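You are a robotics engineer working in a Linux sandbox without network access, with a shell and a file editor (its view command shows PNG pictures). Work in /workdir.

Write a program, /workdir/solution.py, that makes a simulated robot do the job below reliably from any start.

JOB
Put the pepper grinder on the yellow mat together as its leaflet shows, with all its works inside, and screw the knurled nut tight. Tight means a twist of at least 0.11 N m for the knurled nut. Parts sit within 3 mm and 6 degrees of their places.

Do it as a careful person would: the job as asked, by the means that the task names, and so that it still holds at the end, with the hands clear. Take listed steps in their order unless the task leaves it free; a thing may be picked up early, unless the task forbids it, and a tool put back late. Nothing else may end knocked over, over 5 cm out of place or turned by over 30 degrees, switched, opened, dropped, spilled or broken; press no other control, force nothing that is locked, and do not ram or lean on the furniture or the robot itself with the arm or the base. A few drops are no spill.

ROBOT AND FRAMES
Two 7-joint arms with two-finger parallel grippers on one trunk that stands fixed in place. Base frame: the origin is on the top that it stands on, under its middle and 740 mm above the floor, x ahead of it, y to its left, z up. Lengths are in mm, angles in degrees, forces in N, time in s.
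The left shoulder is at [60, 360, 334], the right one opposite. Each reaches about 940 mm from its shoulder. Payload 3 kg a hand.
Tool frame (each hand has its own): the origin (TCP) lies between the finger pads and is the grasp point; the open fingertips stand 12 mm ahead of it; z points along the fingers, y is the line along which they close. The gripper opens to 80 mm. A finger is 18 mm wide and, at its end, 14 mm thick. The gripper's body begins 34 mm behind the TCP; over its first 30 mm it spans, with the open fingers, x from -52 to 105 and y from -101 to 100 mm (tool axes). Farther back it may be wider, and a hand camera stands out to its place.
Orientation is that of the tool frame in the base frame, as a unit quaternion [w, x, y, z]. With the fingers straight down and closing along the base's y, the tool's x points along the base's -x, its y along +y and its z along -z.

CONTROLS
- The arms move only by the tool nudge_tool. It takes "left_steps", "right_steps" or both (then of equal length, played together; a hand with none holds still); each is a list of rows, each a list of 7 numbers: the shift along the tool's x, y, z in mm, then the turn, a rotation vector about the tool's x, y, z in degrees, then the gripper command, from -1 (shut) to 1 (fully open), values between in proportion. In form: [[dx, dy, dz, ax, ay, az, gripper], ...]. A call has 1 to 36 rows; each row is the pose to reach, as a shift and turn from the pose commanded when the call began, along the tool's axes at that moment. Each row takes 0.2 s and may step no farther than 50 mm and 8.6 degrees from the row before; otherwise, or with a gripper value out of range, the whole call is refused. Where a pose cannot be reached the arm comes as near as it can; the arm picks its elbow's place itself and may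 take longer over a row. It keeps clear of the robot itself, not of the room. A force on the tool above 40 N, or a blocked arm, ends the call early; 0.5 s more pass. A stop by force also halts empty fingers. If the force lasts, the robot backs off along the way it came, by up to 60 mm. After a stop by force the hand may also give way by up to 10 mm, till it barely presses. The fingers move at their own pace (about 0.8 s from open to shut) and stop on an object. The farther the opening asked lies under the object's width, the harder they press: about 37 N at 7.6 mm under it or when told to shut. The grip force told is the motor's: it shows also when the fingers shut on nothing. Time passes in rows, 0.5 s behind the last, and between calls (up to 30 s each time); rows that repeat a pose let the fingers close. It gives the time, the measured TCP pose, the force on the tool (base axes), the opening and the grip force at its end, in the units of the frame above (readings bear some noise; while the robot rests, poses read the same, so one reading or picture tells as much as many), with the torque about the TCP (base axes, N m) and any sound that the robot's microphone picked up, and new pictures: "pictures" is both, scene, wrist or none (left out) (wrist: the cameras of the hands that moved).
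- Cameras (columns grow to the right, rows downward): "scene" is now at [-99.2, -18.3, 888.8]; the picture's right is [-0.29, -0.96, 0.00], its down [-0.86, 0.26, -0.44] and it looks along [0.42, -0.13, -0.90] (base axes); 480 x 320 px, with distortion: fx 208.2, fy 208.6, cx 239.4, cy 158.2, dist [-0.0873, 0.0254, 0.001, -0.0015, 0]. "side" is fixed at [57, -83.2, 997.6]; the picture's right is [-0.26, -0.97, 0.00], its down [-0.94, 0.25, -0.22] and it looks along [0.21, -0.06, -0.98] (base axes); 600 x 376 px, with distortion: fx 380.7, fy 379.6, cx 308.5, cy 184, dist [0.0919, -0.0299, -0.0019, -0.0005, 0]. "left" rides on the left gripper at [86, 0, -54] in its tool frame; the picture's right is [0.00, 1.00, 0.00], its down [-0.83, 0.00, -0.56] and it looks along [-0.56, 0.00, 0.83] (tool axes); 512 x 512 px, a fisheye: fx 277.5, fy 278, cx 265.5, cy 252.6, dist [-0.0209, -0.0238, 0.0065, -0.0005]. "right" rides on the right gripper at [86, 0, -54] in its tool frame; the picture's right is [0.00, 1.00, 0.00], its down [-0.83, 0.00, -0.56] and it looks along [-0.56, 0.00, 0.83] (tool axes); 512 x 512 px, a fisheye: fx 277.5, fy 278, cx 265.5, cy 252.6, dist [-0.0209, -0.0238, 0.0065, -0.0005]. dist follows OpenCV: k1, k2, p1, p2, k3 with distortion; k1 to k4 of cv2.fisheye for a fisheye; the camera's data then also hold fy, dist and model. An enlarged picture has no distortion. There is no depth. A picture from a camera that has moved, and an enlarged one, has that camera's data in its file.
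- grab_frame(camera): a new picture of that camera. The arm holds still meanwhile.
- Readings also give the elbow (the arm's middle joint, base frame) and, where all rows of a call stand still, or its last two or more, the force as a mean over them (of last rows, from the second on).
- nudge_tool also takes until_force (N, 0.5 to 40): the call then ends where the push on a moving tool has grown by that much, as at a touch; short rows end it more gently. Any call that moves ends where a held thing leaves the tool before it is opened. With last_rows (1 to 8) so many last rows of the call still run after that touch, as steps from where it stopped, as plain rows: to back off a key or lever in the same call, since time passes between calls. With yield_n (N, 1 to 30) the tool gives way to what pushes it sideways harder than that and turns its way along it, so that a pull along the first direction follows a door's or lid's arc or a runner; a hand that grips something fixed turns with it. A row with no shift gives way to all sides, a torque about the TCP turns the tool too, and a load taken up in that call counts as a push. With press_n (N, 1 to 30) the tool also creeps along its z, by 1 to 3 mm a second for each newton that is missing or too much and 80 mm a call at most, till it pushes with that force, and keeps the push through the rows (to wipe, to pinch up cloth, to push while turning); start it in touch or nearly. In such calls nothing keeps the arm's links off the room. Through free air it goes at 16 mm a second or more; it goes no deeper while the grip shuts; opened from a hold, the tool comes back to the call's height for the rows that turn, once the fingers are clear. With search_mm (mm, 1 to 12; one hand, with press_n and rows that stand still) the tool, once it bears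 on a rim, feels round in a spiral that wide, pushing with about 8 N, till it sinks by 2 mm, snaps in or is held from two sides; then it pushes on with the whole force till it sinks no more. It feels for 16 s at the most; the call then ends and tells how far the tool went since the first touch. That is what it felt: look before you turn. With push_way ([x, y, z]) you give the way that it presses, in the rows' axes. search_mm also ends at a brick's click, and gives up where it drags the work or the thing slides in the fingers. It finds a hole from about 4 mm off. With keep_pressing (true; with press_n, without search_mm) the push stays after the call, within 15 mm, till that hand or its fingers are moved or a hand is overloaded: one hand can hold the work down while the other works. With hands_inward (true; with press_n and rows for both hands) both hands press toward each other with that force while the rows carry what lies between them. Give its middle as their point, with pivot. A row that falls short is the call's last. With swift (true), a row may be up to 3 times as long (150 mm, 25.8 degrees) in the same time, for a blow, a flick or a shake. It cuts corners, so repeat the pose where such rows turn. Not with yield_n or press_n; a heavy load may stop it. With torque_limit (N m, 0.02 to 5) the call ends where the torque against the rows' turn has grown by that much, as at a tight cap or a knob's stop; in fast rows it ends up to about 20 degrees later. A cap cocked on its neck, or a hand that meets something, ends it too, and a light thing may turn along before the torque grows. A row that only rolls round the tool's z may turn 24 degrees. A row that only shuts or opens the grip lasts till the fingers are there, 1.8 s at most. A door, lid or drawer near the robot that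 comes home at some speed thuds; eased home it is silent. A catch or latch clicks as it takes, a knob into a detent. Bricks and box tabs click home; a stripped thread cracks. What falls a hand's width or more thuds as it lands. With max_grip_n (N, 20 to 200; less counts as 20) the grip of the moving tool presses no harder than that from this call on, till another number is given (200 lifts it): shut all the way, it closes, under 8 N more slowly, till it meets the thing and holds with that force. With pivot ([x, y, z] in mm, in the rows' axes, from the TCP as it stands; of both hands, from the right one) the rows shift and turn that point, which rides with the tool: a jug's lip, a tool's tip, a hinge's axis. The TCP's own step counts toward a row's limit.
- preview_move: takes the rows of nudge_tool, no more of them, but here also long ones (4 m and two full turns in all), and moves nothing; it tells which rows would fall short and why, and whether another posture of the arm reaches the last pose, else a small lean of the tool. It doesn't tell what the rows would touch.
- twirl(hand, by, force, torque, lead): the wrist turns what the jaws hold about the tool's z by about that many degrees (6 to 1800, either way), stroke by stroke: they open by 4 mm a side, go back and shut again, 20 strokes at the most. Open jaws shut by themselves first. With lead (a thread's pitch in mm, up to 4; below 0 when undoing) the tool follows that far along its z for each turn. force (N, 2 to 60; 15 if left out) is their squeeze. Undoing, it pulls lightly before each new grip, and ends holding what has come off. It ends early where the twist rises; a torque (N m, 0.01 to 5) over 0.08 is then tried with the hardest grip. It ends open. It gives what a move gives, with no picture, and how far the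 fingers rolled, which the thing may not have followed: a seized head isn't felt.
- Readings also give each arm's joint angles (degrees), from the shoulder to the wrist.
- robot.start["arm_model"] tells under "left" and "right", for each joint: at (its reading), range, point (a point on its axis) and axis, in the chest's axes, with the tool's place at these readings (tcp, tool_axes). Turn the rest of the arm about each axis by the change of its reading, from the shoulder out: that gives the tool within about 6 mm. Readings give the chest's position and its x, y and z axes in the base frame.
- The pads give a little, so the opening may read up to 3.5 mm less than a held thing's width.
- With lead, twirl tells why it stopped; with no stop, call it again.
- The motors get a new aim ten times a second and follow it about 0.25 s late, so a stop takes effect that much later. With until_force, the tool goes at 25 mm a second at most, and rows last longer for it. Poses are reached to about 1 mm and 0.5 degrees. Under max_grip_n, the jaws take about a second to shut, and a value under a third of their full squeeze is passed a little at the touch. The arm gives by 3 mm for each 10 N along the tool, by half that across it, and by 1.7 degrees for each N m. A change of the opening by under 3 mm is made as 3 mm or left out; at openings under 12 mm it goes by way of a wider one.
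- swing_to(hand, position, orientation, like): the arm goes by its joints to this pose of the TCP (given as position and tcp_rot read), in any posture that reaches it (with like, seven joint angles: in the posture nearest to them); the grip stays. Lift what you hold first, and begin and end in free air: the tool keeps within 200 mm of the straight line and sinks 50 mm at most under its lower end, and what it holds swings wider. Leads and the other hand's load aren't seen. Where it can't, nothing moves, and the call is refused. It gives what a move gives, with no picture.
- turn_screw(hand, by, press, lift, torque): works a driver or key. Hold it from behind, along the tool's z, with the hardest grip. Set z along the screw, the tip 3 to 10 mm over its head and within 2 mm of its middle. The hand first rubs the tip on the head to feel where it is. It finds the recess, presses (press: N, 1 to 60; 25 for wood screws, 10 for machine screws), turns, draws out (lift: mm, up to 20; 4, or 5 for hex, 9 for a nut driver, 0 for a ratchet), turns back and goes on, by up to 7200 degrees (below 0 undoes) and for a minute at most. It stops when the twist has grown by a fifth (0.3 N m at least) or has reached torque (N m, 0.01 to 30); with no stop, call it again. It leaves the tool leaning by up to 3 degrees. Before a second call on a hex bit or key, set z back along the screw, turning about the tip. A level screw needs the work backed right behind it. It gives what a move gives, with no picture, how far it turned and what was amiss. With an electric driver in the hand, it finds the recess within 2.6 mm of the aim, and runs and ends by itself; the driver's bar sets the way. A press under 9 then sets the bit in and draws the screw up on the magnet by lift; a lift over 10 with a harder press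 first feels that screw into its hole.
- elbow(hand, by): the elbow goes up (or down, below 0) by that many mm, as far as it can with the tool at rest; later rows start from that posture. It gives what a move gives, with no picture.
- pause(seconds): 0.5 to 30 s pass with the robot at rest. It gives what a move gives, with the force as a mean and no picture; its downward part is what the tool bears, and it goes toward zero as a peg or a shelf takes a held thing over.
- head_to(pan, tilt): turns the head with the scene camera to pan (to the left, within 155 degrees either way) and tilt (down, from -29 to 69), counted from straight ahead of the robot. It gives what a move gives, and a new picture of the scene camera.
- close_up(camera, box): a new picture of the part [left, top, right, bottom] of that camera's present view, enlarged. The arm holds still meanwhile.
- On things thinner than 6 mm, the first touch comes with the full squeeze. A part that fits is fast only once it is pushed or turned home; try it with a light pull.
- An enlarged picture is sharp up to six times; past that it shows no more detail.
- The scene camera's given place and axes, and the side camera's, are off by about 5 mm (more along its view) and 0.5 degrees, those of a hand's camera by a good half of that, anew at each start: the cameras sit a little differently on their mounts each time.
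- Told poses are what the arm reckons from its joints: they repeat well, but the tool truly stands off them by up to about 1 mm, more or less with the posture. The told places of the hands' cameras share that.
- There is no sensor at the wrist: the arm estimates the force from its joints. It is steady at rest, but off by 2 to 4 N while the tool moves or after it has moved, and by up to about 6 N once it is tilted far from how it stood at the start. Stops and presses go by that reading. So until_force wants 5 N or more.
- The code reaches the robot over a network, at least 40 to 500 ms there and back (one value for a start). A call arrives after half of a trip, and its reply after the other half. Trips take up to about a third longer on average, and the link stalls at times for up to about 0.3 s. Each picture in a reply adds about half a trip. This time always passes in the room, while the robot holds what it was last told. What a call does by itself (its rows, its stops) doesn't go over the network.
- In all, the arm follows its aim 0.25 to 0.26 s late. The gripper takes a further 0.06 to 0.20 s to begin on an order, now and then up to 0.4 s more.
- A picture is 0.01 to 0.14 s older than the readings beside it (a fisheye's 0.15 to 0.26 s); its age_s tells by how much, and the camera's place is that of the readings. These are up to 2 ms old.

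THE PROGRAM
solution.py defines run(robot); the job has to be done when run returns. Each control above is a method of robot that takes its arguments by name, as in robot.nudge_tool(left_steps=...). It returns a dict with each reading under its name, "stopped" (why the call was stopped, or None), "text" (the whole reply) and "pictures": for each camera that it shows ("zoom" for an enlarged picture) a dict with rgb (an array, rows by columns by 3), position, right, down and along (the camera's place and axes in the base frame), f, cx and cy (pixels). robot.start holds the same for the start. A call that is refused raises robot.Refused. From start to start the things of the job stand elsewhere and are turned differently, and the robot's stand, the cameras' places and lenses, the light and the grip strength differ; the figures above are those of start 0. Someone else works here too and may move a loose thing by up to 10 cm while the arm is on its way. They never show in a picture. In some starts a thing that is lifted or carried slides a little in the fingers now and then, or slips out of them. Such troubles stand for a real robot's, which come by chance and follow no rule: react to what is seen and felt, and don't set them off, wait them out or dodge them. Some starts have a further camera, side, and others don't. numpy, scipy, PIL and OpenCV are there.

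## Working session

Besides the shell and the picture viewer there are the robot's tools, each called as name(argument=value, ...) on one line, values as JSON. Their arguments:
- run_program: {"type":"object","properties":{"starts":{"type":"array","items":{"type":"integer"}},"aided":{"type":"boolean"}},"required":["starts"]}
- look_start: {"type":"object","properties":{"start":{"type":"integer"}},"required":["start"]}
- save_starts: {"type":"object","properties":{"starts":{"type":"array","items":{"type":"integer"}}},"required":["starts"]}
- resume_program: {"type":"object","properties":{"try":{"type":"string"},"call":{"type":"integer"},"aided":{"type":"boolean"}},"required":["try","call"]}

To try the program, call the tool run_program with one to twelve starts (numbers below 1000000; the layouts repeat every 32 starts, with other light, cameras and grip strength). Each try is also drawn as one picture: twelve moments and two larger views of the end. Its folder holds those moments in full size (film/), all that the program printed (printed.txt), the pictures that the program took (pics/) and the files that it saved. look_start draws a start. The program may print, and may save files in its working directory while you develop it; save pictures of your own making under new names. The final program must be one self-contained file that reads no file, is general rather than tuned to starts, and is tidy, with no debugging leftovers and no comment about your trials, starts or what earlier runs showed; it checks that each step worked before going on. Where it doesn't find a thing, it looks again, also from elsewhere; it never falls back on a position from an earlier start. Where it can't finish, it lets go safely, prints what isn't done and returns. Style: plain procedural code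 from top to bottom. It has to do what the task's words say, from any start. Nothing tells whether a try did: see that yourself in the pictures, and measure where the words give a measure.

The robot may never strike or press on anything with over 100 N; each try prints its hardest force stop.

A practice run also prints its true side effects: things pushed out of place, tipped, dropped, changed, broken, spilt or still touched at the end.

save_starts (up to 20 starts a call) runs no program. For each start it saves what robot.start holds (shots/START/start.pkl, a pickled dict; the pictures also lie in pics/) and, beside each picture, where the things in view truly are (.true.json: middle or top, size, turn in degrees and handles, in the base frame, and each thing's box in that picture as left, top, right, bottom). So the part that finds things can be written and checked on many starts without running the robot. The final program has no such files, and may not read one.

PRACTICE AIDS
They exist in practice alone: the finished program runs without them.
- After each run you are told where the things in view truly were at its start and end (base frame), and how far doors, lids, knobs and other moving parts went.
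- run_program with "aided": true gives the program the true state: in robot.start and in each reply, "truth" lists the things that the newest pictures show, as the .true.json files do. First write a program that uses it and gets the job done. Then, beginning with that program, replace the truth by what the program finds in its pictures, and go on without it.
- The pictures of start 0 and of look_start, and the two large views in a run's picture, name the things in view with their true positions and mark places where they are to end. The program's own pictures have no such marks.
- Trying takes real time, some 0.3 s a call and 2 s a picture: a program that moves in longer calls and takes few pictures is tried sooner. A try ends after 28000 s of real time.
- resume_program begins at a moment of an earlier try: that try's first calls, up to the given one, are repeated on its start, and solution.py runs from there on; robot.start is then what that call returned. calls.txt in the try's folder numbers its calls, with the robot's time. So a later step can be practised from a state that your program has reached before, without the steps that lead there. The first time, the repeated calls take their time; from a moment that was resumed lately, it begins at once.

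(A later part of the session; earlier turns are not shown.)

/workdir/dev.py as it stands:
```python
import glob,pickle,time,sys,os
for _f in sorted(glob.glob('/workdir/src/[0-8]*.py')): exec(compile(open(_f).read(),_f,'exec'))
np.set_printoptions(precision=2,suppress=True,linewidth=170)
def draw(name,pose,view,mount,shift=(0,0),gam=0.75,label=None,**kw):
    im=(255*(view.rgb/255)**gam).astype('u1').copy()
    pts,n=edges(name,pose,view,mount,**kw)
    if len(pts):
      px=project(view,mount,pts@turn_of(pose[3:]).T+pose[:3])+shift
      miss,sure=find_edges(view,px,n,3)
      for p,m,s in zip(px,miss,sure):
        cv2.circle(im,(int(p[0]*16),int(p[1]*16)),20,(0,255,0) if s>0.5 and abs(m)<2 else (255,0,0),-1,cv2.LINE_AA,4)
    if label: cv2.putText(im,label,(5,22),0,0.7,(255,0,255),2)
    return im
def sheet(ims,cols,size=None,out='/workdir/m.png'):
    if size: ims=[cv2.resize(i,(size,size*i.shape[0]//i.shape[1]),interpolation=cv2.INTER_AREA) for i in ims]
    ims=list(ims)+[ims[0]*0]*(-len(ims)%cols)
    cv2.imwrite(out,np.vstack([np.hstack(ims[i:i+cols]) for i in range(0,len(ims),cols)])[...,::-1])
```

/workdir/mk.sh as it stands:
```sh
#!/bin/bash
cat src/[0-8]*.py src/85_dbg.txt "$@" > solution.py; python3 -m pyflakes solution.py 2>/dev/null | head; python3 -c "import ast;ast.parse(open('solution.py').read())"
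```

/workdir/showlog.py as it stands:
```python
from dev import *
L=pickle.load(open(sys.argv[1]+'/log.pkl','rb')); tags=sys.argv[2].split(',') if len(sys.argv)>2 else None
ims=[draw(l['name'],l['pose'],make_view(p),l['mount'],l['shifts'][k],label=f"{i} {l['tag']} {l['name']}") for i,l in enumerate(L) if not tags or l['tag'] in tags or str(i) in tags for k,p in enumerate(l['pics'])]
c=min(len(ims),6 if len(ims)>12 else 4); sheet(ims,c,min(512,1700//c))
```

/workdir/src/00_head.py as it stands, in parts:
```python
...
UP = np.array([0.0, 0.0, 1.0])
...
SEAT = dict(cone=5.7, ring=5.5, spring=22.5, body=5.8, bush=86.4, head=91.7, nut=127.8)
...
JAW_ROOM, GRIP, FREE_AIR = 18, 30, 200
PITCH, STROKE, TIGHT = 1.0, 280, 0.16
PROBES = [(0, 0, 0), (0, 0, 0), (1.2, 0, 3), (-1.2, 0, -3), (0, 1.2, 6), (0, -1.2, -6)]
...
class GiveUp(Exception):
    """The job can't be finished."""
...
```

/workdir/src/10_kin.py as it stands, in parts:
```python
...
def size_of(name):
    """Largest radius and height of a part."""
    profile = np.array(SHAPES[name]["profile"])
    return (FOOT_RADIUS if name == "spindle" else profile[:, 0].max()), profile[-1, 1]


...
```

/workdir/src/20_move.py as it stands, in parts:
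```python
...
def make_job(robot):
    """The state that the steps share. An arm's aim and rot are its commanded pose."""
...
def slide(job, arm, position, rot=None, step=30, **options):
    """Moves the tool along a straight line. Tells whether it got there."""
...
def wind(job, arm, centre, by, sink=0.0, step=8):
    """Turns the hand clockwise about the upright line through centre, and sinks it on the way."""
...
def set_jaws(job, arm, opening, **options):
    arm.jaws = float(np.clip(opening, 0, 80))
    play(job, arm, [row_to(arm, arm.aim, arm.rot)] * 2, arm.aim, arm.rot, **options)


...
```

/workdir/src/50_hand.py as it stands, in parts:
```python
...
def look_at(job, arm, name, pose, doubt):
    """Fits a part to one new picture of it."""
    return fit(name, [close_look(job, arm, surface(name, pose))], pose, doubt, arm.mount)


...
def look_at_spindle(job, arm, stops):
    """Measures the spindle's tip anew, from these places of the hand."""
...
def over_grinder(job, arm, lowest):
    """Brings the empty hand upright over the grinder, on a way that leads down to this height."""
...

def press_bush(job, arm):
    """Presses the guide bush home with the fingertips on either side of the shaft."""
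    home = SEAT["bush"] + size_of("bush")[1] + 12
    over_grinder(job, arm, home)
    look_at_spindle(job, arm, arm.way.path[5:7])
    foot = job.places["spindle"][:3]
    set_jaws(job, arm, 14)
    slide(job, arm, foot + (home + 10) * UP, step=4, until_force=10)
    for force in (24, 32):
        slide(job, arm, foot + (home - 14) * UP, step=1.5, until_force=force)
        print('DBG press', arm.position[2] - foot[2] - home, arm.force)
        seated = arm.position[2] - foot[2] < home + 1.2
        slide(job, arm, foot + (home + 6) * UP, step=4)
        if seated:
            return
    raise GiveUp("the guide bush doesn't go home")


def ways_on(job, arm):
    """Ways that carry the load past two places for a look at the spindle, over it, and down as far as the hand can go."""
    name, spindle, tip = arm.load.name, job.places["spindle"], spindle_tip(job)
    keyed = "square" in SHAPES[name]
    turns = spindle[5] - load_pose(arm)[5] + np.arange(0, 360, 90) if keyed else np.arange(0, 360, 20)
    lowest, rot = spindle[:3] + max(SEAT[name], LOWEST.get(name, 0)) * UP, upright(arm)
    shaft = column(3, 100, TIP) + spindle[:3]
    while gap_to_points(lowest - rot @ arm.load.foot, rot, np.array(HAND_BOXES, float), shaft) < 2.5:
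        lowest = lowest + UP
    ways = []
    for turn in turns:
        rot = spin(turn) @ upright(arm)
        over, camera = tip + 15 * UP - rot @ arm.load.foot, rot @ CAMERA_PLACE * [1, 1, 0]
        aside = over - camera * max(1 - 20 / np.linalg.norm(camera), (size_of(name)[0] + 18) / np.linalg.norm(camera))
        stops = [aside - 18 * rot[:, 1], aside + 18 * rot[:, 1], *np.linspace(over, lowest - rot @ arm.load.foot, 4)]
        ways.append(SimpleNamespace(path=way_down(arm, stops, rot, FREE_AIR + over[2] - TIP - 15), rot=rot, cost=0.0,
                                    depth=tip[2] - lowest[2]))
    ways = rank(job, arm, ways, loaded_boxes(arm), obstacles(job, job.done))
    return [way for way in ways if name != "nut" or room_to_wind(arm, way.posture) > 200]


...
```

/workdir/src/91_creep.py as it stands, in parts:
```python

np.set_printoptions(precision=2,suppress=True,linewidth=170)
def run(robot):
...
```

run_program(starts=[8,2], aided=true)

```text
start 8: the program ran to its end; ended at 329 s after 202 calls; force stops 0; side effects: none; picture: runs/024_start8/film.png
truly, at the start (base frame, mm): grinder spindle middle [195.0, -631.0, 67.0], turned -170.0 degrees; grinding cone middle [389.0, -569.0, 9.0], turned 58.0 degrees; grinding ring middle [314.0, -384.0, 9.0], turned -136.0 degrees; grinder spring middle [300.0, -283.0, 10.0], turned 96.0 degrees; grinder body middle [351.0, -481.0, 43.0], turned 22.0 degrees; guide bush middle [477.0, -580.0, 6.0], turned -83.0 degrees; grinder head middle [438.0, -437.0, 18.0], turned -63.0 degrees; knurled nut middle [270.0, -662.0, 9.0], turned 13.0 degrees; leaflet middle [634.0, -5.0, 133.0], turned -90.0 degrees; goat cheese box middle [425.0, -120.0, 14.0], turned -80.0 degrees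; leaflet middle [630.0, -450.0, 133.0], turned -87.0 degrees; cheese slate middle [425.0, -205.0, 7.0], turned -90.0 degrees; gauze panel middle [388.0, 150.0, 48.0], turned -90.0 degrees; cheese safe frame middle [328.0, -5.0, 57.0], turned -90.0 degrees; gauze panel middle [346.0, 150.0, 48.0], turned -90.0 degrees; gauze panel middle [304.0, 150.0, 48.0], turned -90.0 degrees
truly, at the end (base frame, mm): grinder spindle middle [345.0, -639.0, 67.0], turned -140.0 degrees; grinding cone middle [345.0, -639.0, 15.0], turned -50.0 degrees; grinding ring middle [345.0, -640.0, 15.0], turned 98.0 degrees; grinder spring middle [345.0, -640.0, 33.0], turned -10.0 degrees; grinder body middle [346.0, -640.0, 49.0], turned 12.0 degrees; guide bush middle [345.0, -640.0, 96.0], turned -121.0 degrees; grinder head middle [438.0, -437.0, 18.0], turned -63.0 degrees; knurled nut middle [270.0, -662.0, 9.0], turned 13.0 degrees; leaflet middle [630.0, -450.0, 133.0], turned -87.0 degrees; gauze panel middle [346.0, 150.0, 48.0], turned -90.0 degrees; gauze panel middle [388.0, 150.0, 48.0], turned -90.0 degrees; gauze panel middle [304.0, 150.0, 48.0], turned -90.0 degrees; gauze panel middle [262.0, 150.0, 48.0], turned -90.0 degrees
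 -0.05] found [0.93] T [ 395. -661.  193.    8.    0.]
DBG insert (0, 0, 0) depth 116.75770774263086 of 116.19999958713787 [-0.1  0.3 -1.5]
  [163] enter #0 of 4 lean  cost 0.0 gap 40 [ 344.76 -638.26  159.35] [-46. -19.   2. 158.   1.  40.   5.]
  [165] fit 27 look_at_spindle spindle [ 344.47 -638.2     0.44    0.     -0.   -139.6 ] d [-0.29  0.06  0.14  0.   -0.    0.22] found [0.91] T [ 344. -639.   67. -140.    0.]
  [166] fit 28 is_seated body [ 344.48 -638.15    6.53    0.32    0.5  -139.48] d [0.   0.05 0.28 0.32 0.5  0.12] found [0.89] T [ 345. -640.   49.   12.    0.]
  [169] enter #0 of 6 lean 0 cost 3.6 gap 9 [ 477.  -580.    14.8] [-38.  -3.  10. 141.   0.  42. -35.]
  [171] fit 29 take bush [ 476.73 -580.04   -0.36   -0.      0.    -83.03] d [-0.27 -0.04 -0.66 -0.    0.   -0.03] found [0.97] T [ 477. -580.    6.  -83.    0.]
  [177] fit 30 check_load bush [ 477.84 -579.66  199.36   -0.02   -0.    -82.95] d [ 0.94  0.43 -0.98 -0.02 -0.    0.08] found [0.9] T [ 477. -580.  206.  -83.    0.]
  [179] enter #0 of 17 lean  cost 0.0 gap 40 [ 343.38 -637.87  105.28] [-48.  -4.   3. 142.   0.  42. -12.]
  [183] fit 31 look_at_spindle spindle [ 344.2  -638.85    0.2     0.02    0.01 -139.7 ] d [-0.28 -0.65 -0.1   0.02  0.01 -0.1 ] found [0.74 0.75] T [ 344. -639.   67. -140.    0.]
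  [184] fit 32 check_load bush [ 409.73 -658.96  149.23   -0.05   -0.16 -122.97] d [-0.25  0.07 -0.13 -0.05 -0.16 -0.02] found [0.91] T [ 409. -659.  156. -123.    0.]
DBG insert (0, 0, 0) depth 43.772947209833916 of 44.4999999305478 [0.3 0.6 0.8]
  [192] enter #0 of 4 lean  cost 0.0 gap 40 [ 344.2  -638.85  110.  ] [-43. -15.  -5. 155.  -2.  40. -86.]
  [196] fit 33 look_at_spindle spindle [ 343.66 -638.31    0.4    -0.01   -0.   -140.07] d [-0.53  0.54  0.1  -0.01 -0.   -0.37] found [0.89 0.88] T [ 344. -639.   67. -140.    0.]
  [199] >> nudge_tool ["stopped in row 11 (right hand): the force on the tool changed by as much as was asked; the commanded pose now lies on the row's line, as far along as the tool got"]
DBG press 4.804764722191791 [0.3 1.7 0.6]
  [200] !! truth moved bush [ 345. -639.   96. -120.    6.] -> [ 344. -639.   97. -120.    2.]
  [201] >> nudge_tool ["stopped in row 11 (right hand): the force on the tool changed by as much as was asked; the commanded pose now lies on the row's line, as far along as the tool got"]
DBG press 3.704764722191797 [0.6 0.5 0.1]
Not finished: the guide bush doesn't go home. Not fitted: bush, head, nut.
calls 202 cpu 7.723930928

start 2: the program ran to its end; ended at 147 s after 104 calls; force stops 0; side effects: none; picture: runs/024_start2/film.png
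truly, at the start (base frame, mm): grinder spindle middle [257.0, -257.0, 67.0], turned 83.0 degrees; grinding cone middle [374.0, -383.0, 9.0], turned 131.0 degrees; grinding ring middle [421.0, -452.0, 9.0], turned 75.0 degrees; grinder spring middle [288.0, -135.0, 10.0], turned -5.0 degrees; grinder body middle [452.0, -348.0, 43.0], turned -88.0 degrees; guide bush middle [356.0, -279.0, 6.0], turned 93.0 degrees; grinder head middle [249.0, -429.0, 18.0], turned -42.0 degrees; knurled nut middle [373.0, -219.0, 9.0], turned 7.0 degrees; leaflet middle [634.0, 195.0, 133.0], turned -90.0 degrees; leaflet middle [637.0, -288.0, 133.0], turned -91.0 degrees; cheese slate middle [425.0, -5.0, 7.0], turned -90.0 degrees; goat cheese box middle [425.0, 80.0, 14.0], turned -80.0 degrees; leaflet middle [951.0, 5.0, 133.0], turned 90.0 degrees; cheese safe roof middle [290.0, 32.0, 16.0], turned -90.0 degrees
truly, at the end (base frame, mm): grinder spindle middle [444.0, -133.0, 67.0], turned 143.0 degrees; grinding cone middle [445.0, -133.0, 15.0], turned -125.0 degrees; grinding ring middle [404.0, -457.0, 19.0], turned 121.0 degrees; grinder spring middle [288.0, -135.0, 10.0], turned -5.0 degrees; grinder body middle [452.0, -348.0, 43.0], turned -88.0 degrees; guide bush middle [356.0, -279.0, 6.0], turned 93.0 degrees; grinder head middle [249.0, -429.0, 18.0], turned -42.0 degrees; knurled nut middle [373.0, -219.0, 9.0], turned 7.0 degrees; gauze panel middle [346.0, 350.0, 48.0], turned -90.0 degrees; gauze panel middle [388.0, 350.0, 48.0], turned -90.0 degrees; gauze panel middle [304.0, 350.0, 48.0], turned -90.0 degrees; panel holder middle [325.0, 350.0, 9.0], turned -90.0 degrees; cheese safe frame middle [328.0, 195.0, 57.0], turned -90.0 degrees; leaflet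 middle [637.0, -288.0, 133.0], turned -91.0 degrees
19 -0.12]
  [53] enter #0 of 13 lean -25 cost 3.4 gap 18 [ 374.   -383.     15.54] [-25. -24.  11. 163.  42.  47.  64.]
  [55] fit 5 take cone [ 374.74 -383.48    0.34   -0.     -0.    130.83] d [ 0.74 -0.48  0.04 -0.   -0.   -0.17] found [0.45] T [ 374. -383.    9.  131.    0.]
  [61] fit 6 check_load cone [ 407.84 -395.29  200.95   -0.1    -0.14  129.97] d [ 0.87  0.2   0.41 -0.1  -0.14 -0.86] found [0.48] T [ 407. -396.  209.  130.    1.]
  [63] enter #0 of 4 lean  cost 0.0 gap 40 [ 445.71 -133.79  100.85] [ 21.   8.   0. 125.  12.  70.  21.]
  [67] fit 7 look_at_spindle spindle [ 444.95 -132.47    0.03    0.06   -0.08  143.54] d [-0.12  0.53 -0.27  0.06 -0.08 -0.06] found [0.84 0.87] T [ 444. -133.   67.  143.    0.]
  [68] fit 8 check_load cone [ 481.93 -118.55  148.97    0.26   -0.26 -126.73] d [ 0.27 -0.53 -0.08  0.26 -0.26 -0.33] found [0.57] T [ 482. -119.  157. -127.    0.]
DBG insert (0, 0, 0) depth 48.953254831638475 of 48.29999955380765 [ 0.1 -1.5  1.6]
  [76] enter #0 of 4 lean  cost 0.0 gap 40 [ 444.95 -132.47  160.03] [ 33.  -8.  -0. 147.  -0.  41.  70.]
  [78] fit 9 look_at_spindle spindle [ 444.97 -132.63    0.3     0.01   -0.01  143.  ] d [ 0.02 -0.16  0.    0.01 -0.01 -0.54] found [0.91] T [ 444. -133.   67.  143.    0.]
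  [79] fit 10 is_seated cone [ 445.11 -132.38    6.71   -0.32   -0.08  143.6 ] d [ 0.14  0.25  0.7  -0.32 -0.08  0.6 ] found [0.56] T [ 445. -133.   15. -125.    0.]
  [82] enter #0 of 42 lean 0 cost 0.0 gap 22 [ 421.  -452.    15.3] [-14. -20.  -1. 159.  -0.  41.  46.]
  [84] fit 11 take ring [ 421.69 -452.1     0.14    0.      0.     74.93] d [ 0.69 -0.1  -0.16  0.    0.   -0.07] found [0.96] T [ 421. -452.    9.   75.    0.]
  [89] >> nudge_tool ['heard: thud', 'stopped in row 5 (right hand): the held thing left the tool; the commanded pose is now the measured one']
Looking round again: the ring slipped out of the fingers.
survey truth {'spindle': [444.0, -133.0, 67.0, 143.0, 0.0], 'cone': [445.0, -133.0, 15.0, -125.0, 0.0], 'ring': [404.0, -457.0, 19.0, 121.0, 90.0], 'spring': [288.0, -135.0, 10.0, -5.0, 0.0], 'body': [452.0, -348.0, 43.0, -88.0, 0.0], 'bush': [356.0, -279.0, 6.0, 93.0, 0.0], 'head': [249.0, -429.0, 18.0, -42.0, 0.0], 'nut': [373.0, -219.0, 9.0, 7.0, 0.0]}
Not finished: stub: ring lies {'name': 'grinding ring', 'centre': [404.0, -457.0, 19.0], 'size': [38.0, 38.0, 18.0], 'yaw': 121.0, 'tilt': 90, 'foot_top_z': [-7.0, 46.0]}. Not fitted: ring, spring, body, bush, head, nut.
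calls 104 cpu 4.258542493
```

```bash
cd /workdir; cut -c1-230 runs/024_start8/printed.txt | head -90; tail -22 runs/024_start8/calls.txt | cut -c1-260; python3 showlog.py runs/024_start8 28,31,32,33
```

```text
mat rough [[200.0, -716.0], [496.0, -716.0], [496.0, -288.0], [200.0, -288.0]]
mat [[204.0, -288.0], [204.0, -716.0], [500.0, -716.0], [500.0, -288.0]]
survey truth {'spindle': [195.0, -631.0, 67.0, -170.0, 0.0], 'cone': [389.0, -569.0, 9.0, 58.0, 0.0], 'ring': [314.0, -384.0, 9.0, -136.0, 0.0], 'spring': [300.0, -283.0, 10.0, 96.0, 0.0], 'body': [351.0, -481.0, 43.0, 22.0, 0.0],
  [19] enter #0 of 12 lean -12 cost 1.4 gap 40 [ 195.   -631.    108.57] [-70. -36.   4. 154.   6.  74.  11.]
  [21] fit 0 take spindle [ 195.42 -629.98    0.69    0.      0.   -170.05] d [ 0.42  1.02  0.39  0.    0.   -0.05] found [0.88] T [ 195. -631.   67. -170.    0.]
  [27] fit 1 check_load spindle [ 195.23 -628.88  203.28    0.01   -0.02 -170.2 ] d [ 0.71  2.14  1.99  0.01 -0.02 -0.15] found [0.88] T [ 195. -631.  268. -170.    0.]
  [29] enter #0 of 22 lean  cost 0.0 gap 37 [ 344.4  -638.08  106.22] [-45. -17.   0. 139.   1.  70.   5.]
  [31] fit 2 check_load spindle [ 344.82 -635.98   70.7     0.01   -0.24 -139.91] d [ 0.72 -0.27  0.32  0.01 -0.24  0.29] found [0.88] T [ 345. -638.  135. -140.    0.]
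  [33] >> nudge_tool ["stopped in row 5 (right hand): the force on the tool changed by as much as was asked; the commanded pose now lies on the row's line, as far along as the tool got"]
  [38] enter #0 of 5 lean  cost 0.0 gap 40 [ 375.09 -689.89  185.3 ] [-44.  -7.  -2. 143.  -0.  44.  14.]
  [43] enter #0 of 5 lean  cost 0.0 gap 40 [ 391.58 -596.34  185.3 ] [-31. -15.  -5. 152.  -2.  43. -74.]
  [48] enter #0 of 5 lean  cost 0.5 gap 40 [ 296.6  -596.34  185.3 ] [ -41.  -28.   -5.  164.   -4.   45. -182.]
  [50] fit 3 calibrate spindle [ 344.2  -638.68    0.3    -0.     -0.   -139.71] d [ 0.11 -2.48  0.   -0.   -0.    0.2 ] found [0.84 0.93 0.9 ] T [ 344. -639.   67. -140.    0.]
  [50] fit 4 calibrate spindle [ 344.2  -638.68    0.3    -0.     -0.   -139.68] d [ 0.   -0.    0.   -0.   -0.    0.03] found [0.84 0.93 0.91] T [ 344. -639.   67. -140.    0.]
DBG mount [-0.34  0.92  3.57 -0.05 -0.   -0.  ]
  [53] enter #0 of 9 lean 0 cost 3.1 gap 10 [ 389.  -569.    14.3] [ -31.  -16.   -2.  156.   -1.   41. -120.]
  [55] fit 5 take cone [ 388.89 -569.71    0.28    0.      0.     57.99] d [-0.11 -0.71 -0.02  0.    0.   -0.01] found [0.61] T [ 389. -569.    9.   58.    0.]
  [61] fit 6 check_load cone [ 389.09 -568.6   200.05    0.25    0.09   57.9 ] d [-0.11  0.31 -0.62  0.25  0.09 -0.09] found [0.45] T [ 389. -569.  209.   58.    0.]
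  [63] enter #0 of 4 lean  cost 0.0 gap 40 [ 344.05 -638.72  103.35] [-43.  -4.   0. 142.   0.  42. -24.]
  [67] fit 7 look_at_spindle spindle [ 343.92 -638.41    0.66    0.01   -0.02 -139.9 ] d [-0.28  0.27  0.36  0.01 -0.02 -0.22] found [0.84 0.86] T [ 344. -639.   67. -140.    0.]
  [68] fit 8 check_load cone [ 412.94 -644.01  149.49   -0.04   -0.1   -49.64] d [ 0.39  0.04 -0.06 -0.04 -0.1   0.04] found [0.62] T [ 413. -645.  158.  -50.    0.]
DBG insert (0, 0, 0) depth 45.97015017350233 of 45.29999995125512 [-0.4  1.2 -0.9]
  [72] >> nudge_tool ['heard: thud']
  [76] enter #0 of 4 lean  cost 0.0 gap 40 [ 343.92 -638.41  160.66] [-46. -19.   2. 158.   1.  41.   6.]
  [78] fit 9 look_at_spindle spindle [ 344.23 -638.      0.45   -0.      0.   -139.65] d [ 0.3   0.41  0.15 -0.    0.    0.26] found [0.91] T [ 344. -639.   67. -140.    0.]
  [79] fit 10 is_seated cone [ 344.   -638.08    5.99   -0.41   -0.26 -139.52] d [-0.23 -0.07 -0.16 -0.41 -0.26  0.13] found [0.56] T [ 344. -639.   15.  -50.    0.]
  [82] enter #0 of 7 lean -25 cost 4.0 gap 20 [ 314.   -384.     16.54] [ 19. -26. -11. 163. -32.  59. -44.]
  [84] fit 11 take ring [ 312.58 -383.8    -0.31   -0.      0.   -135.87] d [-1.42  0.2  -0.61 -0.    0.    0.13] found [0.99] T [ 314. -384.    9. -136.    0.]
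  [90] fit 12 check_load ring [ 367.63 -372.33  200.11   -0.45    0.07 -135.6 ] d [-0.38 -0.25 -0.38 -0.45  0.07  0.27] found [0.85] T [ 368. -372.  210. -136.    0.]
  [92] enter #0 of 17 lean  cost 0.0 gap 40 [ 344.14 -638.36  101.65] [-37.   4. -10. 129.   0.  71.  -1.]
  [96] fit 13 look_at_spindle spindle [ 344.07 -637.97    0.45    0.06   -0.08 -139.81] d [-0.16  0.03  0.15  0.06 -0.08 -0.16] found [0.91 0.92] T [ 344. -639.   67. -140.    0.]
  [97] fit 14 check_load ring [ 382.81 -651.92  146.87   -0.29   -1.02  104.22] d [-0.18  0.43 -2.63 -0.29 -1.02 -0.18] found [0.87] T [ 382. -653.  156.  100.    2.]
DBG insert (0, 0, 0) depth 49.57465421532423 of 49.49999967183635 [0.  0.4 0. ]
  [105] enter #0 of 4 lean  cost 0.0 gap 40 [ 344.07 -637.97  160.45] [-46. -19.   2. 158.   1.  40.   5.]
  [107] fit 15 look_at_spindle spindle [ 344.42 -638.25    0.54    0.01    0.   -139.8 ] d [ 0.35 -0.27  0.24  0.01  0.    0.01] found [0.91] T [ 344. -639.   67. -140.    0.]
  [108] fit 16 is_seated ring [ 344.67 -638.86    6.21    0.75    0.68 -140.07] d [ 0.25 -0.62  0.17  0.75  0.68 -0.27] found [0.75] T [ 344. -640.   15.   98.    0.]
  [111] enter #0 of 26 lean -25 cost 2.4 gap 27 [ 300.   -283.     16.54] [ 24. -27.  -6. 162.  -4.  70.   0.]
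  [113] fit 17 take spring [ 299.29 -282.8     0.23    0.      0.     96.01] d [-0.71  0.2  -0.07  0.    0.    0.01] found [0.79] T [ 300. -283.   10.   96.    0.]
  [119] fit 18 check_load spring [ 300.87 -282.88  200.63   -0.07   -0.75   96.51] d [ 0.23  0.33 -0.1  -0.07 -0.75  0.49] found [0.62] T [ 301. -283.  210.   96.    0.]
  [121] enter #0 of 17 lean  cost 0.0 gap 40 [ 343.91 -638.24  101.81] [-42.   4.  -4. 129.  -2.  72.  -5.]
  [125] fit 19 look_at_spindle spindle [ 344.03 -637.94    0.56    0.06   -0.07 -139.85] d [-0.38  0.31  0.26  0.06 -0.07 -0.06] found [0.91 0.87] T [ 344. -639.   67. -140.    0.]
  [126] fit 20 check_load spring [ 381.88 -644.83  149.48   -0.2    -0.14   36.49] d [-0.33  0.58  0.25 -0.2  -0.14 -0.01] found [0.65] T [ 382. -646.  159.   36.    1.]
DBG insert (0, 0, 0) depth 48.78338464965499 of 48.49999905480688 [-0.6 -0.4  0.1]
  [134] enter #0 of 4 lean  cost 0.0 gap 40 [ 344.03 -637.94  160.56] [-46. -19.   2. 158.   1.  41.   5.]
  [136] fit 21 look_at_spindle spindle [ 344.35 -638.07    0.47    0.      0.   -139.72] d [ 0.31 -0.13  0.17  0.    0.    0.13] found [0.92] T [ 344. -639.   67. -140.    0.]
  [137] fit 22 is_seated spring [ 344.32 -637.99   22.53   -0.67   -0.47 -139.67] d [-0.03  0.08 -0.44 -0.67 -0.47  0.05] found [0.76] T [ 344. -638.   33.   30.    0.]
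  [140] enter #0 of 75 lean -12 cost 1.1 gap 40 [ 351.   -481.     85.57] [-26. -32.   3. 155.   2.  69.  -1.]
  [142] fit 23 take body [ 351.18 -480.45    0.06   -0.     -0.     22.12] d [ 0.18  0.55 -0.24 -0.   -0.    0.12] found [0.98] T [ 351. -481.   43.   22.    0.]
  [148] fit 24 check_load body [ 351.17 -481.53  200.64   -0.36    0.11   21.91] d [ 0.36  0.01 -0.12 -0.36  0.12 -0.21] found [0.9] T [ 351. -482.  244.   22.    1.]
  [150] enter #0 of 16 lean  cost 0.0 gap 31 [ 343.42 -638.16  103.23] [-42.  -7.  -4. 131.  -1.  68.  -3.]
  [154] fit 25 look_at_spindle spindle [ 344.76 -638.26   -0.65    0.06   -0.05 -139.82] d [ 0.41 -0.19 -0.95  0.06 -0.05 -0.1 ] found [0.9  0.84] T [ 344. -639.   67. -140.    0.]
  [155] fit 26 check_load body [ 396.29 -660.15  149.      0.2    -0.33    1.87] d [ 0.66  0.46 -0.44  0.2  -0.33 -0.05] found [0.93] T [ 395. -661.  193.    8.    0.]
DBG insert (0, 0, 0) depth 116.75770774263086 of 116.19999958713787 [-0.1  0.3 -1.5]
  [163] enter #0 of 4 lean  cost 0.0 gap 40 [ 344.76 -638.26  159.35] [-46. -19.   2. 158.   1.  40.   5.]
  [165] fit 27 look_at_spindle spindle [ 344.47 -638.2     0.44    0.     -0.   -139.6 ] d [-0.29  0.06  0.14  0.   -0.    0.22] found [0.91] T [ 344. -639.   67. -140.    0.]
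  [166] fit 28 is_seated body [ 344.48 -638.15    6.53    0.32    0.5  -139.48] d [0.   0.05 0.28 0.32 0.5  0.12] found [0.89] T [ 345. -640.   49.   12.    0.]
  [169] enter #0 of 6 lean 0 cost 3.6 gap 9 [ 477.  -580.    14.8] [-38.  -3.  10. 141.   0.  42. -35.]
  [171] fit 29 take bush [ 476.73 -580.04   -0.36   -0.      0.    -83.03] d [-0.27 -0.04 -0.66 -0.    0.   -0.03] found [0.97] T [ 477. -580.    6.  -83.    0.]
  [177] fit 30 check_load bush [ 477.84 -579.66  199.36   -0.02   -0.    -82.95] d [ 0.94  0.43 -0.98 -0.02 -0.    0.08] found [0.9] T [ 477. -580.  206.  -83.    0.]
  [179] enter #0 of 17 lean  cost 0.0 gap 40 [ 343.38 -637.87  105.28] [-48.  -4.   3. 142.   0.  42. -12.]
  [183] fit 31 look_at_spindle spindle [ 344.2  -638.85    0.2     0.02    0.01 -139.7 ] d [-0.28 -0.65 -0.1   0.02  0.01 -0.1 ] found [0.74 0.75] T [ 344. -639.   67. -140.    0.]
  [184] fit 32 check_load bush [ 409.73 -658.96  149.23   -0.05   -0.16 -122.97] d [-0.25  0.07 -0.13 -0.05 -0.16 -0.02] found [0.91] T [ 409. -659.  156. -123.    0.]
DBG insert (0, 0, 0) depth 43.772947209833916 of 44.4999999305478 [0.3 0.6 0.8]
  [192] enter #0 of 4 lean  cost 0.0 gap 40 [ 344.2  -638.85  110.  ] [-43. -15.  -5. 155.  -2.  40. -86.]
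  [196] fit 33 look_at_spindle spindle [ 343.66 -638.31    0.4    -0.01   -0.   -140.07] d [-0.53  0.54  0.1  -0.01 -0.   -0.37] found [0.89 0.88] T [ 344. -639.   67. -140.    0.]
  [199] >> nudge_tool ["stopped in row 11 (right hand): the force on the tool changed by as much as was asked; the commanded pose now lies on the row's line, as far along as the tool got"]
DBG press 4.804764722191791 [0.3 1.7 0.6]
  [200] !! truth moved bush [ 345. -639.   96. -120.    6.] -> [ 344. -639.   97. -120.    2.]
  [201] >> nudge_tool ["stopped in row 11 (right hand): the force on the tool changed by as much as was asked; the commanded pose now lies on the row's line, as far along as the tool got"]
DBG press 3.704764722191797 [0.6 0.5 0.1]
Not finished: the guide bush doesn't go home. Not fitted: bush, head, nut.
calls 202 cpu 7.723930928
181 292.7 s close_up
182 294.9 s nudge_tool
183 295.1 s close_up
184 295.5 s close_up
185 299.1 s nudge_tool
186 300.1 s nudge_tool
187 304.7 s nudge_tool
188 306.2 s nudge_tool
189 307.7 s nudge_tool
190 308.9 s nudge_tool
191 311.5 s swing_to
192 311.7 s preview_move
193 314.4 s nudge_tool
194 314.5 s close_up
195 316.1 s nudge_tool
196 316.2 s close_up
197 318.1 s nudge_tool
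198 321.1 s nudge_tool
199 324.0 s nudge_tool
200 324.9 s nudge_tool
201 327.7 s nudge_tool
202 328.5 s nudge_tool
```

View /workdir/m.png

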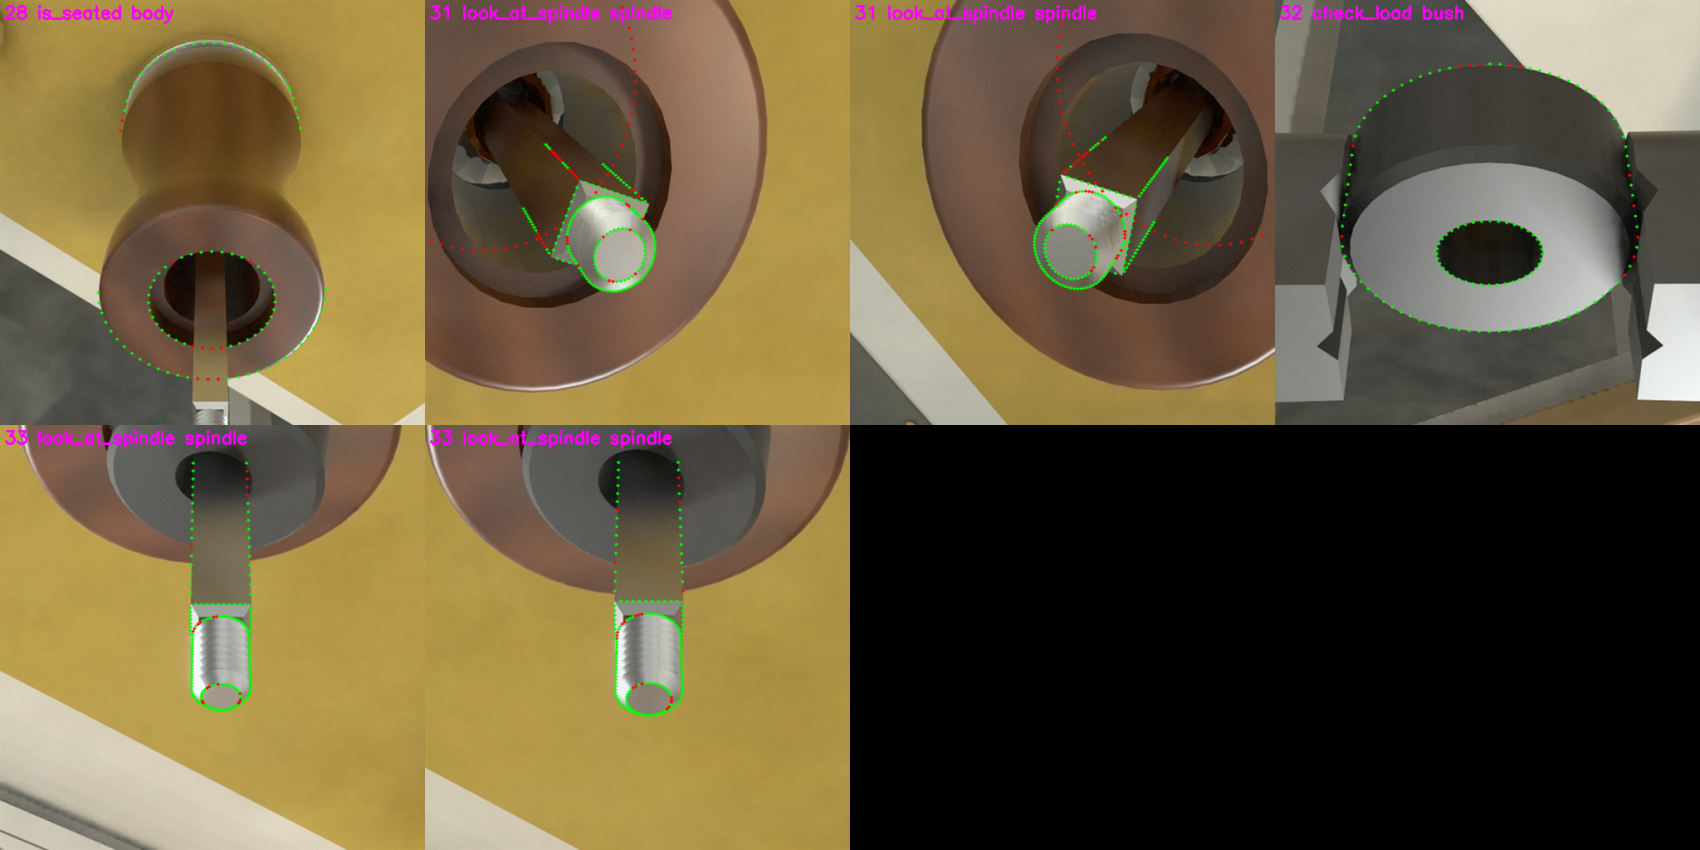

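```bash
cd /workdir; cat > src/94_head.txt <<'EOF'
def resumed(robot,s,mount):
    robot.start['pictures']=pickle.load(open(f'/workdir/shots/{s}/start.pkl','rb'))['pictures']
    job=make_job(robot); arm=job.arms['right']; arm.mount=np.array(mount,float); job.leaflet_x=515
    return job,arm
def tr(*names): return {k:TRUTH[k].tolist() for k in names if k in TRUTH}
EOF
cat > src/95_x.txt <<'EOF'
def _run(robot):
    job,arm=resumed(robot,8,[-0.34,0.92,3.57,-0.05,0,0]); arm.jaws=14
    foot=np.array([343.66,-638.31,0.4]); home=109.8
    arm.aim=foot+(home+10)*UP; print(arm.position,arm.joints)
    def show(tag): print(tag,'z-home %.1f'%(arm.position[2]-0.4-home),arm.position[:2],arm.force,arm.torque,tr('spindle','body','bush'))
    show('start')
    slide(job,arm,foot+(home+1)*UP,step=1.5); show('touch')
    for by in (40,-80,80,-40):
        wind(job,arm,arm.aim,by); show(f'wind {by}')
    slide(job,arm,foot+(home-2)*UP,step=1.5); show('more')
    for by in (40,-80,80,-40):
        wind(job,arm,arm.aim,by); show(f'wind {by}')
    slide(job,arm,foot+(home-8)*UP,step=1.5); show('press')
    for by in (20,-40,20):
        wind(job,arm,arm.aim,by); show(f'wind {by}')
    slide(job,arm,foot+(home+30)*UP,step=4); 
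    look_at(job,arm,'bush',np.array([*foot[:2],88,0,0,0]),[1,1,2,3,3,1]); show('end')
EOF
./mk.sh src/94_head.txt src/95_x.txt
```

```text
(no output)
```

resume_program(try="024_start8", call=198, aided=true)

```text
start 8: the program ran to its end; ended at 350 s after 16 calls; force stops 0; side effects: none; picture: runs/025_start8/film.png
truly, at the start (base frame, mm): grinder spindle middle [195.0, -631.0, 67.0], turned -170.0 degrees; grinding cone middle [389.0, -569.0, 9.0], turned 58.0 degrees; grinding ring middle [314.0, -384.0, 9.0], turned -136.0 degrees; grinder spring middle [300.0, -283.0, 10.0], turned 96.0 degrees; grinder body middle [351.0, -481.0, 43.0], turned 22.0 degrees; guide bush middle [477.0, -580.0, 6.0], turned -83.0 degrees; grinder head middle [438.0, -437.0, 18.0], turned -63.0 degrees; knurled nut middle [270.0, -662.0, 9.0], turned 13.0 degrees; leaflet middle [634.0, -5.0, 133.0], turned -90.0 degrees; goat cheese box middle [425.0, -120.0, 14.0], turned -80.0 degrees; leaflet middle [630.0, -450.0, 133.0], turned -87.0 degrees; cheese slate middle [425.0, -205.0, 7.0], turned -90.0 degrees; gauze panel middle [388.0, 150.0, 48.0], turned -90.0 degrees; cheese safe frame middle [328.0, -5.0, 57.0], turned -90.0 degrees; gauze panel middle [346.0, 150.0, 48.0], turned -90.0 degrees; gauze panel middle [304.0, 150.0, 48.0], turned -90.0 degrees
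truly, at the end (base frame, mm): grinder spindle middle [346.0, -640.0, 67.0], turned -137.0 degrees; grinding cone middle [346.0, -640.0, 15.0], turned -48.0 degrees; grinding ring middle [346.0, -640.0, 15.0], turned 101.0 degrees; grinder spring middle [346.0, -640.0, 33.0], turned 45.0 degrees; grinder body middle [346.0, -640.0, 49.0], turned 19.0 degrees; guide bush middle [346.0, -640.0, 92.0], turned -116.0 degrees; grinder head middle [438.0, -437.0, 18.0], turned -63.0 degrees; knurled nut middle [270.0, -662.0, 9.0], turned 13.0 degrees; leaflet middle [630.0, -450.0, 133.0], turned -87.0 degrees; gauze panel middle [346.0, 150.0, 48.0], turned -90.0 degrees; gauze panel middle [388.0, 150.0, 48.0], turned -90.0 degrees; gauze panel middle [304.0, 150.0, 48.0], turned -90.0 degrees; gauze panel middle [262.0, 150.0, 48.0], turned -90.0 degrees
9.0, 49.0, 6.0, 0.0], 'bush': [344.0, -639.0, 94.0, -129.0, 0.0]}
wind -40 z-home 1.8 [ 343.2 -638.1] [ 0.2  0.7 -1.4] [-0.08 -0.16  0.15] {'spindle': [344.0, -639.0, 67.0, -140.0, 0.0], 'body': [344.0, -639.0, 49.0, 6.0, 0.0], 'bush': [344.0, -639.0, 94.0, -129.0, 0.0]}
more z-home 1.7 [ 343.5 -638.4] [-1.4  2.   6. ] [ 0.   -0.1   0.15] {'spindle': [344.0, -639.0, 67.0, -140.0, 0.0], 'body': [344.0, -639.0, 49.0, 6.0, 0.0], 'bush': [344.0, -639.0, 94.0, -129.0, 0.0]}
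wind 40 z-home 1.3 [ 344.  -638.9] [-0.1  1.7  5.9] [-0.04 -0.04 -0.04] {'spindle': [344.0, -639.0, 67.0, -140.0, 0.0], 'body': [344.0, -640.0, 49.0, -6.0, 0.0], 'bush': [344.0, -639.0, 94.0, -142.0, 0.0]}
wind -80 z-home 0.5 [ 343.9 -638.2] [0.5 1.5 4. ] [-0.05 -0.08  0.17] {'spindle': [344.0, -639.0, 67.0, -139.0, 0.0], 'body': [345.0, -639.0, 49.0, 23.0, 0.0], 'bush': [345.0, -639.0, 93.0, -111.0, 0.0]}
wind 80 z-home 0.1 [ 343.8 -638.6] [-1.4  0.9  5. ] [ 0.02 -0.16  0.04] {'spindle': [344.0, -639.0, 67.0, -140.0, 0.0], 'body': [345.0, -640.0, 49.0, 7.0, 0.0], 'bush': [345.0, -640.0, 93.0, -127.0, 0.0]}
wind -40 z-home 0.2 [ 343.9 -638.5] [-0.1  0.7  4.5] [-0.08 -0.04  0.12] {'spindle': [344.0, -639.0, 67.0, -139.0, 0.0], 'body': [345.0, -639.0, 49.0, 16.0, 0.0], 'bush': [345.0, -639.0, 93.0, -118.0, 0.0]}
press z-home 0.1 [ 344.  -638.8] [-1.2  4.1 20. ] [0.01 0.09 0.07] {'spindle': [344.0, -639.0, 67.0, -139.0, 0.0], 'body': [345.0, -639.0, 49.0, 16.0, 0.0], 'bush': [345.0, -639.0, 92.0, -118.0, 0.0]}
wind 20 z-home 0.0 [ 343.9 -640.1] [-2.4 -0.8 18.5] [0.14 0.26 0.23] {'spindle': [345.0, -639.0, 67.0, -142.0, 0.0], 'body': [346.0, -640.0, 49.0, 11.0, 0.0], 'bush': [346.0, -639.0, 92.0, -123.0, 0.0]}
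wind -40 z-home -0.1 [ 345.3 -638.7] [ 0.1  5.4 19.7] [ 0.18 -0.03  0.01] {'spindle': [345.0, -639.0, 67.0, -135.0, 0.0], 'body': [345.0, -640.0, 49.0, 23.0, 0.0], 'bush': [345.0, -640.0, 92.0, -111.0, 0.0]}
wind 20 z-home -0.1 [ 344.  -640.1] [-3.8 -0.2 20. ] [0.07 0.01 0.07] {'spindle': [346.0, -640.0, 67.0, -137.0, 0.0], 'body': [346.0, -640.0, 49.0, 20.0, 0.0], 'bush': [345.0, -640.0, 92.0, -115.0, 0.0]}
  [16] fit 0 _run bush [ 345.66 -639.95   86.52   -0.15    0.75   -0.01] d [ 2.   -1.64 -1.48 -0.15  0.75 -0.01] found [0.57] T [ 346. -640.   92. -116.    0.]
end z-home 29.9 [ 343.6 -638.1] [-0.7 -0.5 -1.9] [ 0.03 -0.01  0.11] {'spindle': [346.0, -640.0, 67.0, -137.0, 0.0], 'body': [346.0, -640.0, 49.0, 19.0, 0.0], 'bush': [346.0, -640.0, 92.0, -116.0, 0.0]}
calls 16 cpu 0.665445272
```

```bash
cd /workdir; cut -c1-250 runs/025_start8/printed.txt | head -8
```

```text
[ 343.3 -638.4  120.3] [-40.5   0.4  -4.  156.9   0.3  22.7 -84.8]
start z-home 10.1 [ 343.3 -638.4] [ 0.3  0.9 -2.3] [-0.14 -0.08  0.15] {'spindle': [344.0, -639.0, 67.0, -140.0, 0.0], 'body': [345.0, -640.0, 49.0, 12.0, 0.0], 'bush': [344.0, -639.0, 96.0, -121.0, 9.0]}
touch z-home 4.8 [ 343.8 -638.7] [-1.2  0.9  8.3] [-0.04  0.14  0.14] {'spindle': [344.0, -639.0, 67.0, -140.0, 0.0], 'body': [345.0, -640.0, 49.0, 12.0, 0.0], 'bush': [344.0, -639.0, 96.0, -121.0, 7.0]}
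  [2] !! truth moved bush [ 344. -639.   96. -121.    7.] -> [ 344. -639.   95. -141.    0.]
wind 40 z-home 2.4 [ 343.8 -638.1] [0.5 0.4 2.2] [-0.14 -0.03  0.02] {'spindle': [344.0, -639.0, 67.0, -140.0, 0.0], 'body': [344.0, -639.0, 49.0, -5.0, 0.0], 'bush': [344.0, -639.0, 95.0, -141.0, 0.0]}
wind -80 z-home 1.8 [ 343.7 -638.2] [-0.2 -1.8  2.1] [ 0.03 -0.21  0.14] {'spindle': [344.0, -639.0, 67.0, -140.0, 0.0], 'body': [345.0, -639.0, 49.0, 12.0, 0.0], 'bush': [345.0, -639.0, 94.0, -123.0, 0.0]}
wind 80 z-home 1.8 [ 343.2 -638.1] [ 0.1  0.5 -0.1] [-0.01 -0.09  0.09] {'spindle': [344.0, -639.0, 67.0, -140.0, 0.0], 'body': [344.0, -639.0, 49.0, 6.0, 0.0], 'bush': [344.0, -639.0, 94.0, -129.0, 0.0]}
wind -40 z-home 1.8 [ 343.2 -638.1] [ 0.2  0.7 -1.4] [-0.08 -0.16  0.15] {'spindle': [344.0, -639.0, 67.0, -140.0, 0.0], 'body': [344.0, -639.0, 49.0, 6.0, 0.0], 'bush': [344.0, -639.0, 94.0, -129.0, 0.0]}
```

```bash
cd /workdir; python3 - <<'EOF'
p='src/50_hand.py'; s=open(p).read()
old=s[s.index('def press_bush('):s.index('def ways_on(')]
new='''def press_bush(job, arm):
    """Presses the guide bush home with the fingertips on either side of the shaft; twisting it centres the body."""
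    home = SEAT["bush"] + size_of("bush")[1] + 12
    over_grinder(job, arm, home)
    look_at_spindle(job, arm, arm.way.path[5:7])
    home = job.places["spindle"][:3] + home * UP
    set_jaws(job, arm, 14)
    slide(job, arm, home + 12 * UP, step=4, until_force=10)
    slide(job, arm, home + 2 * UP, step=1.5)
    for force in (7, 10, 20, 26, 32):
        slide(job, arm, [*home[:2], arm.position[2] - force / STIFFNESS - 1], step=1.5)
        print('DBG press', force, arm.position[2] - home[2], arm.force)
        if force >= 20 and arm.position[2] < home[2] + 0.9:
            return slide(job, arm, home + 8 * UP, step=3)
        for by in (35, -70, 35):
            wind(job, arm, arm.aim, by)
    raise GiveUp("the guide bush doesn't go home")


'''
s=s.replace(old,new); open(p,'w').write(s)
p='src/00_head.py'; s=open(p).read()
s=s.replace('PITCH, STROKE, TIGHT = 1.0, 280, 0.16','PITCH, STROKE, TIGHT, STIFFNESS = 1.0, 280, 0.16, 2.4'); open(p,'w').write(s)
p='src/85_dbg.txt'; s=open(p).read()
s=s.replace("np.set_printoptions","""import builtins
_LOGF=[]
def print(*a):
    if not _LOGF: _LOGF.append(open('log.txt','w'))
    t=' '.join(map(str,a)); _LOGF[0].write(t+'\\n'); _LOGF[0].flush()
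    if t.startswith(('Looking','Not fin','The pepper','calls','OUT')): builtins.print(f'[{NOW[0]}]',t[:170])
np.set_printoptions""",1)
open(p,'w').write(s)
EOF
./mk.sh src/86_stub.txt
```

```text
(no output)
```

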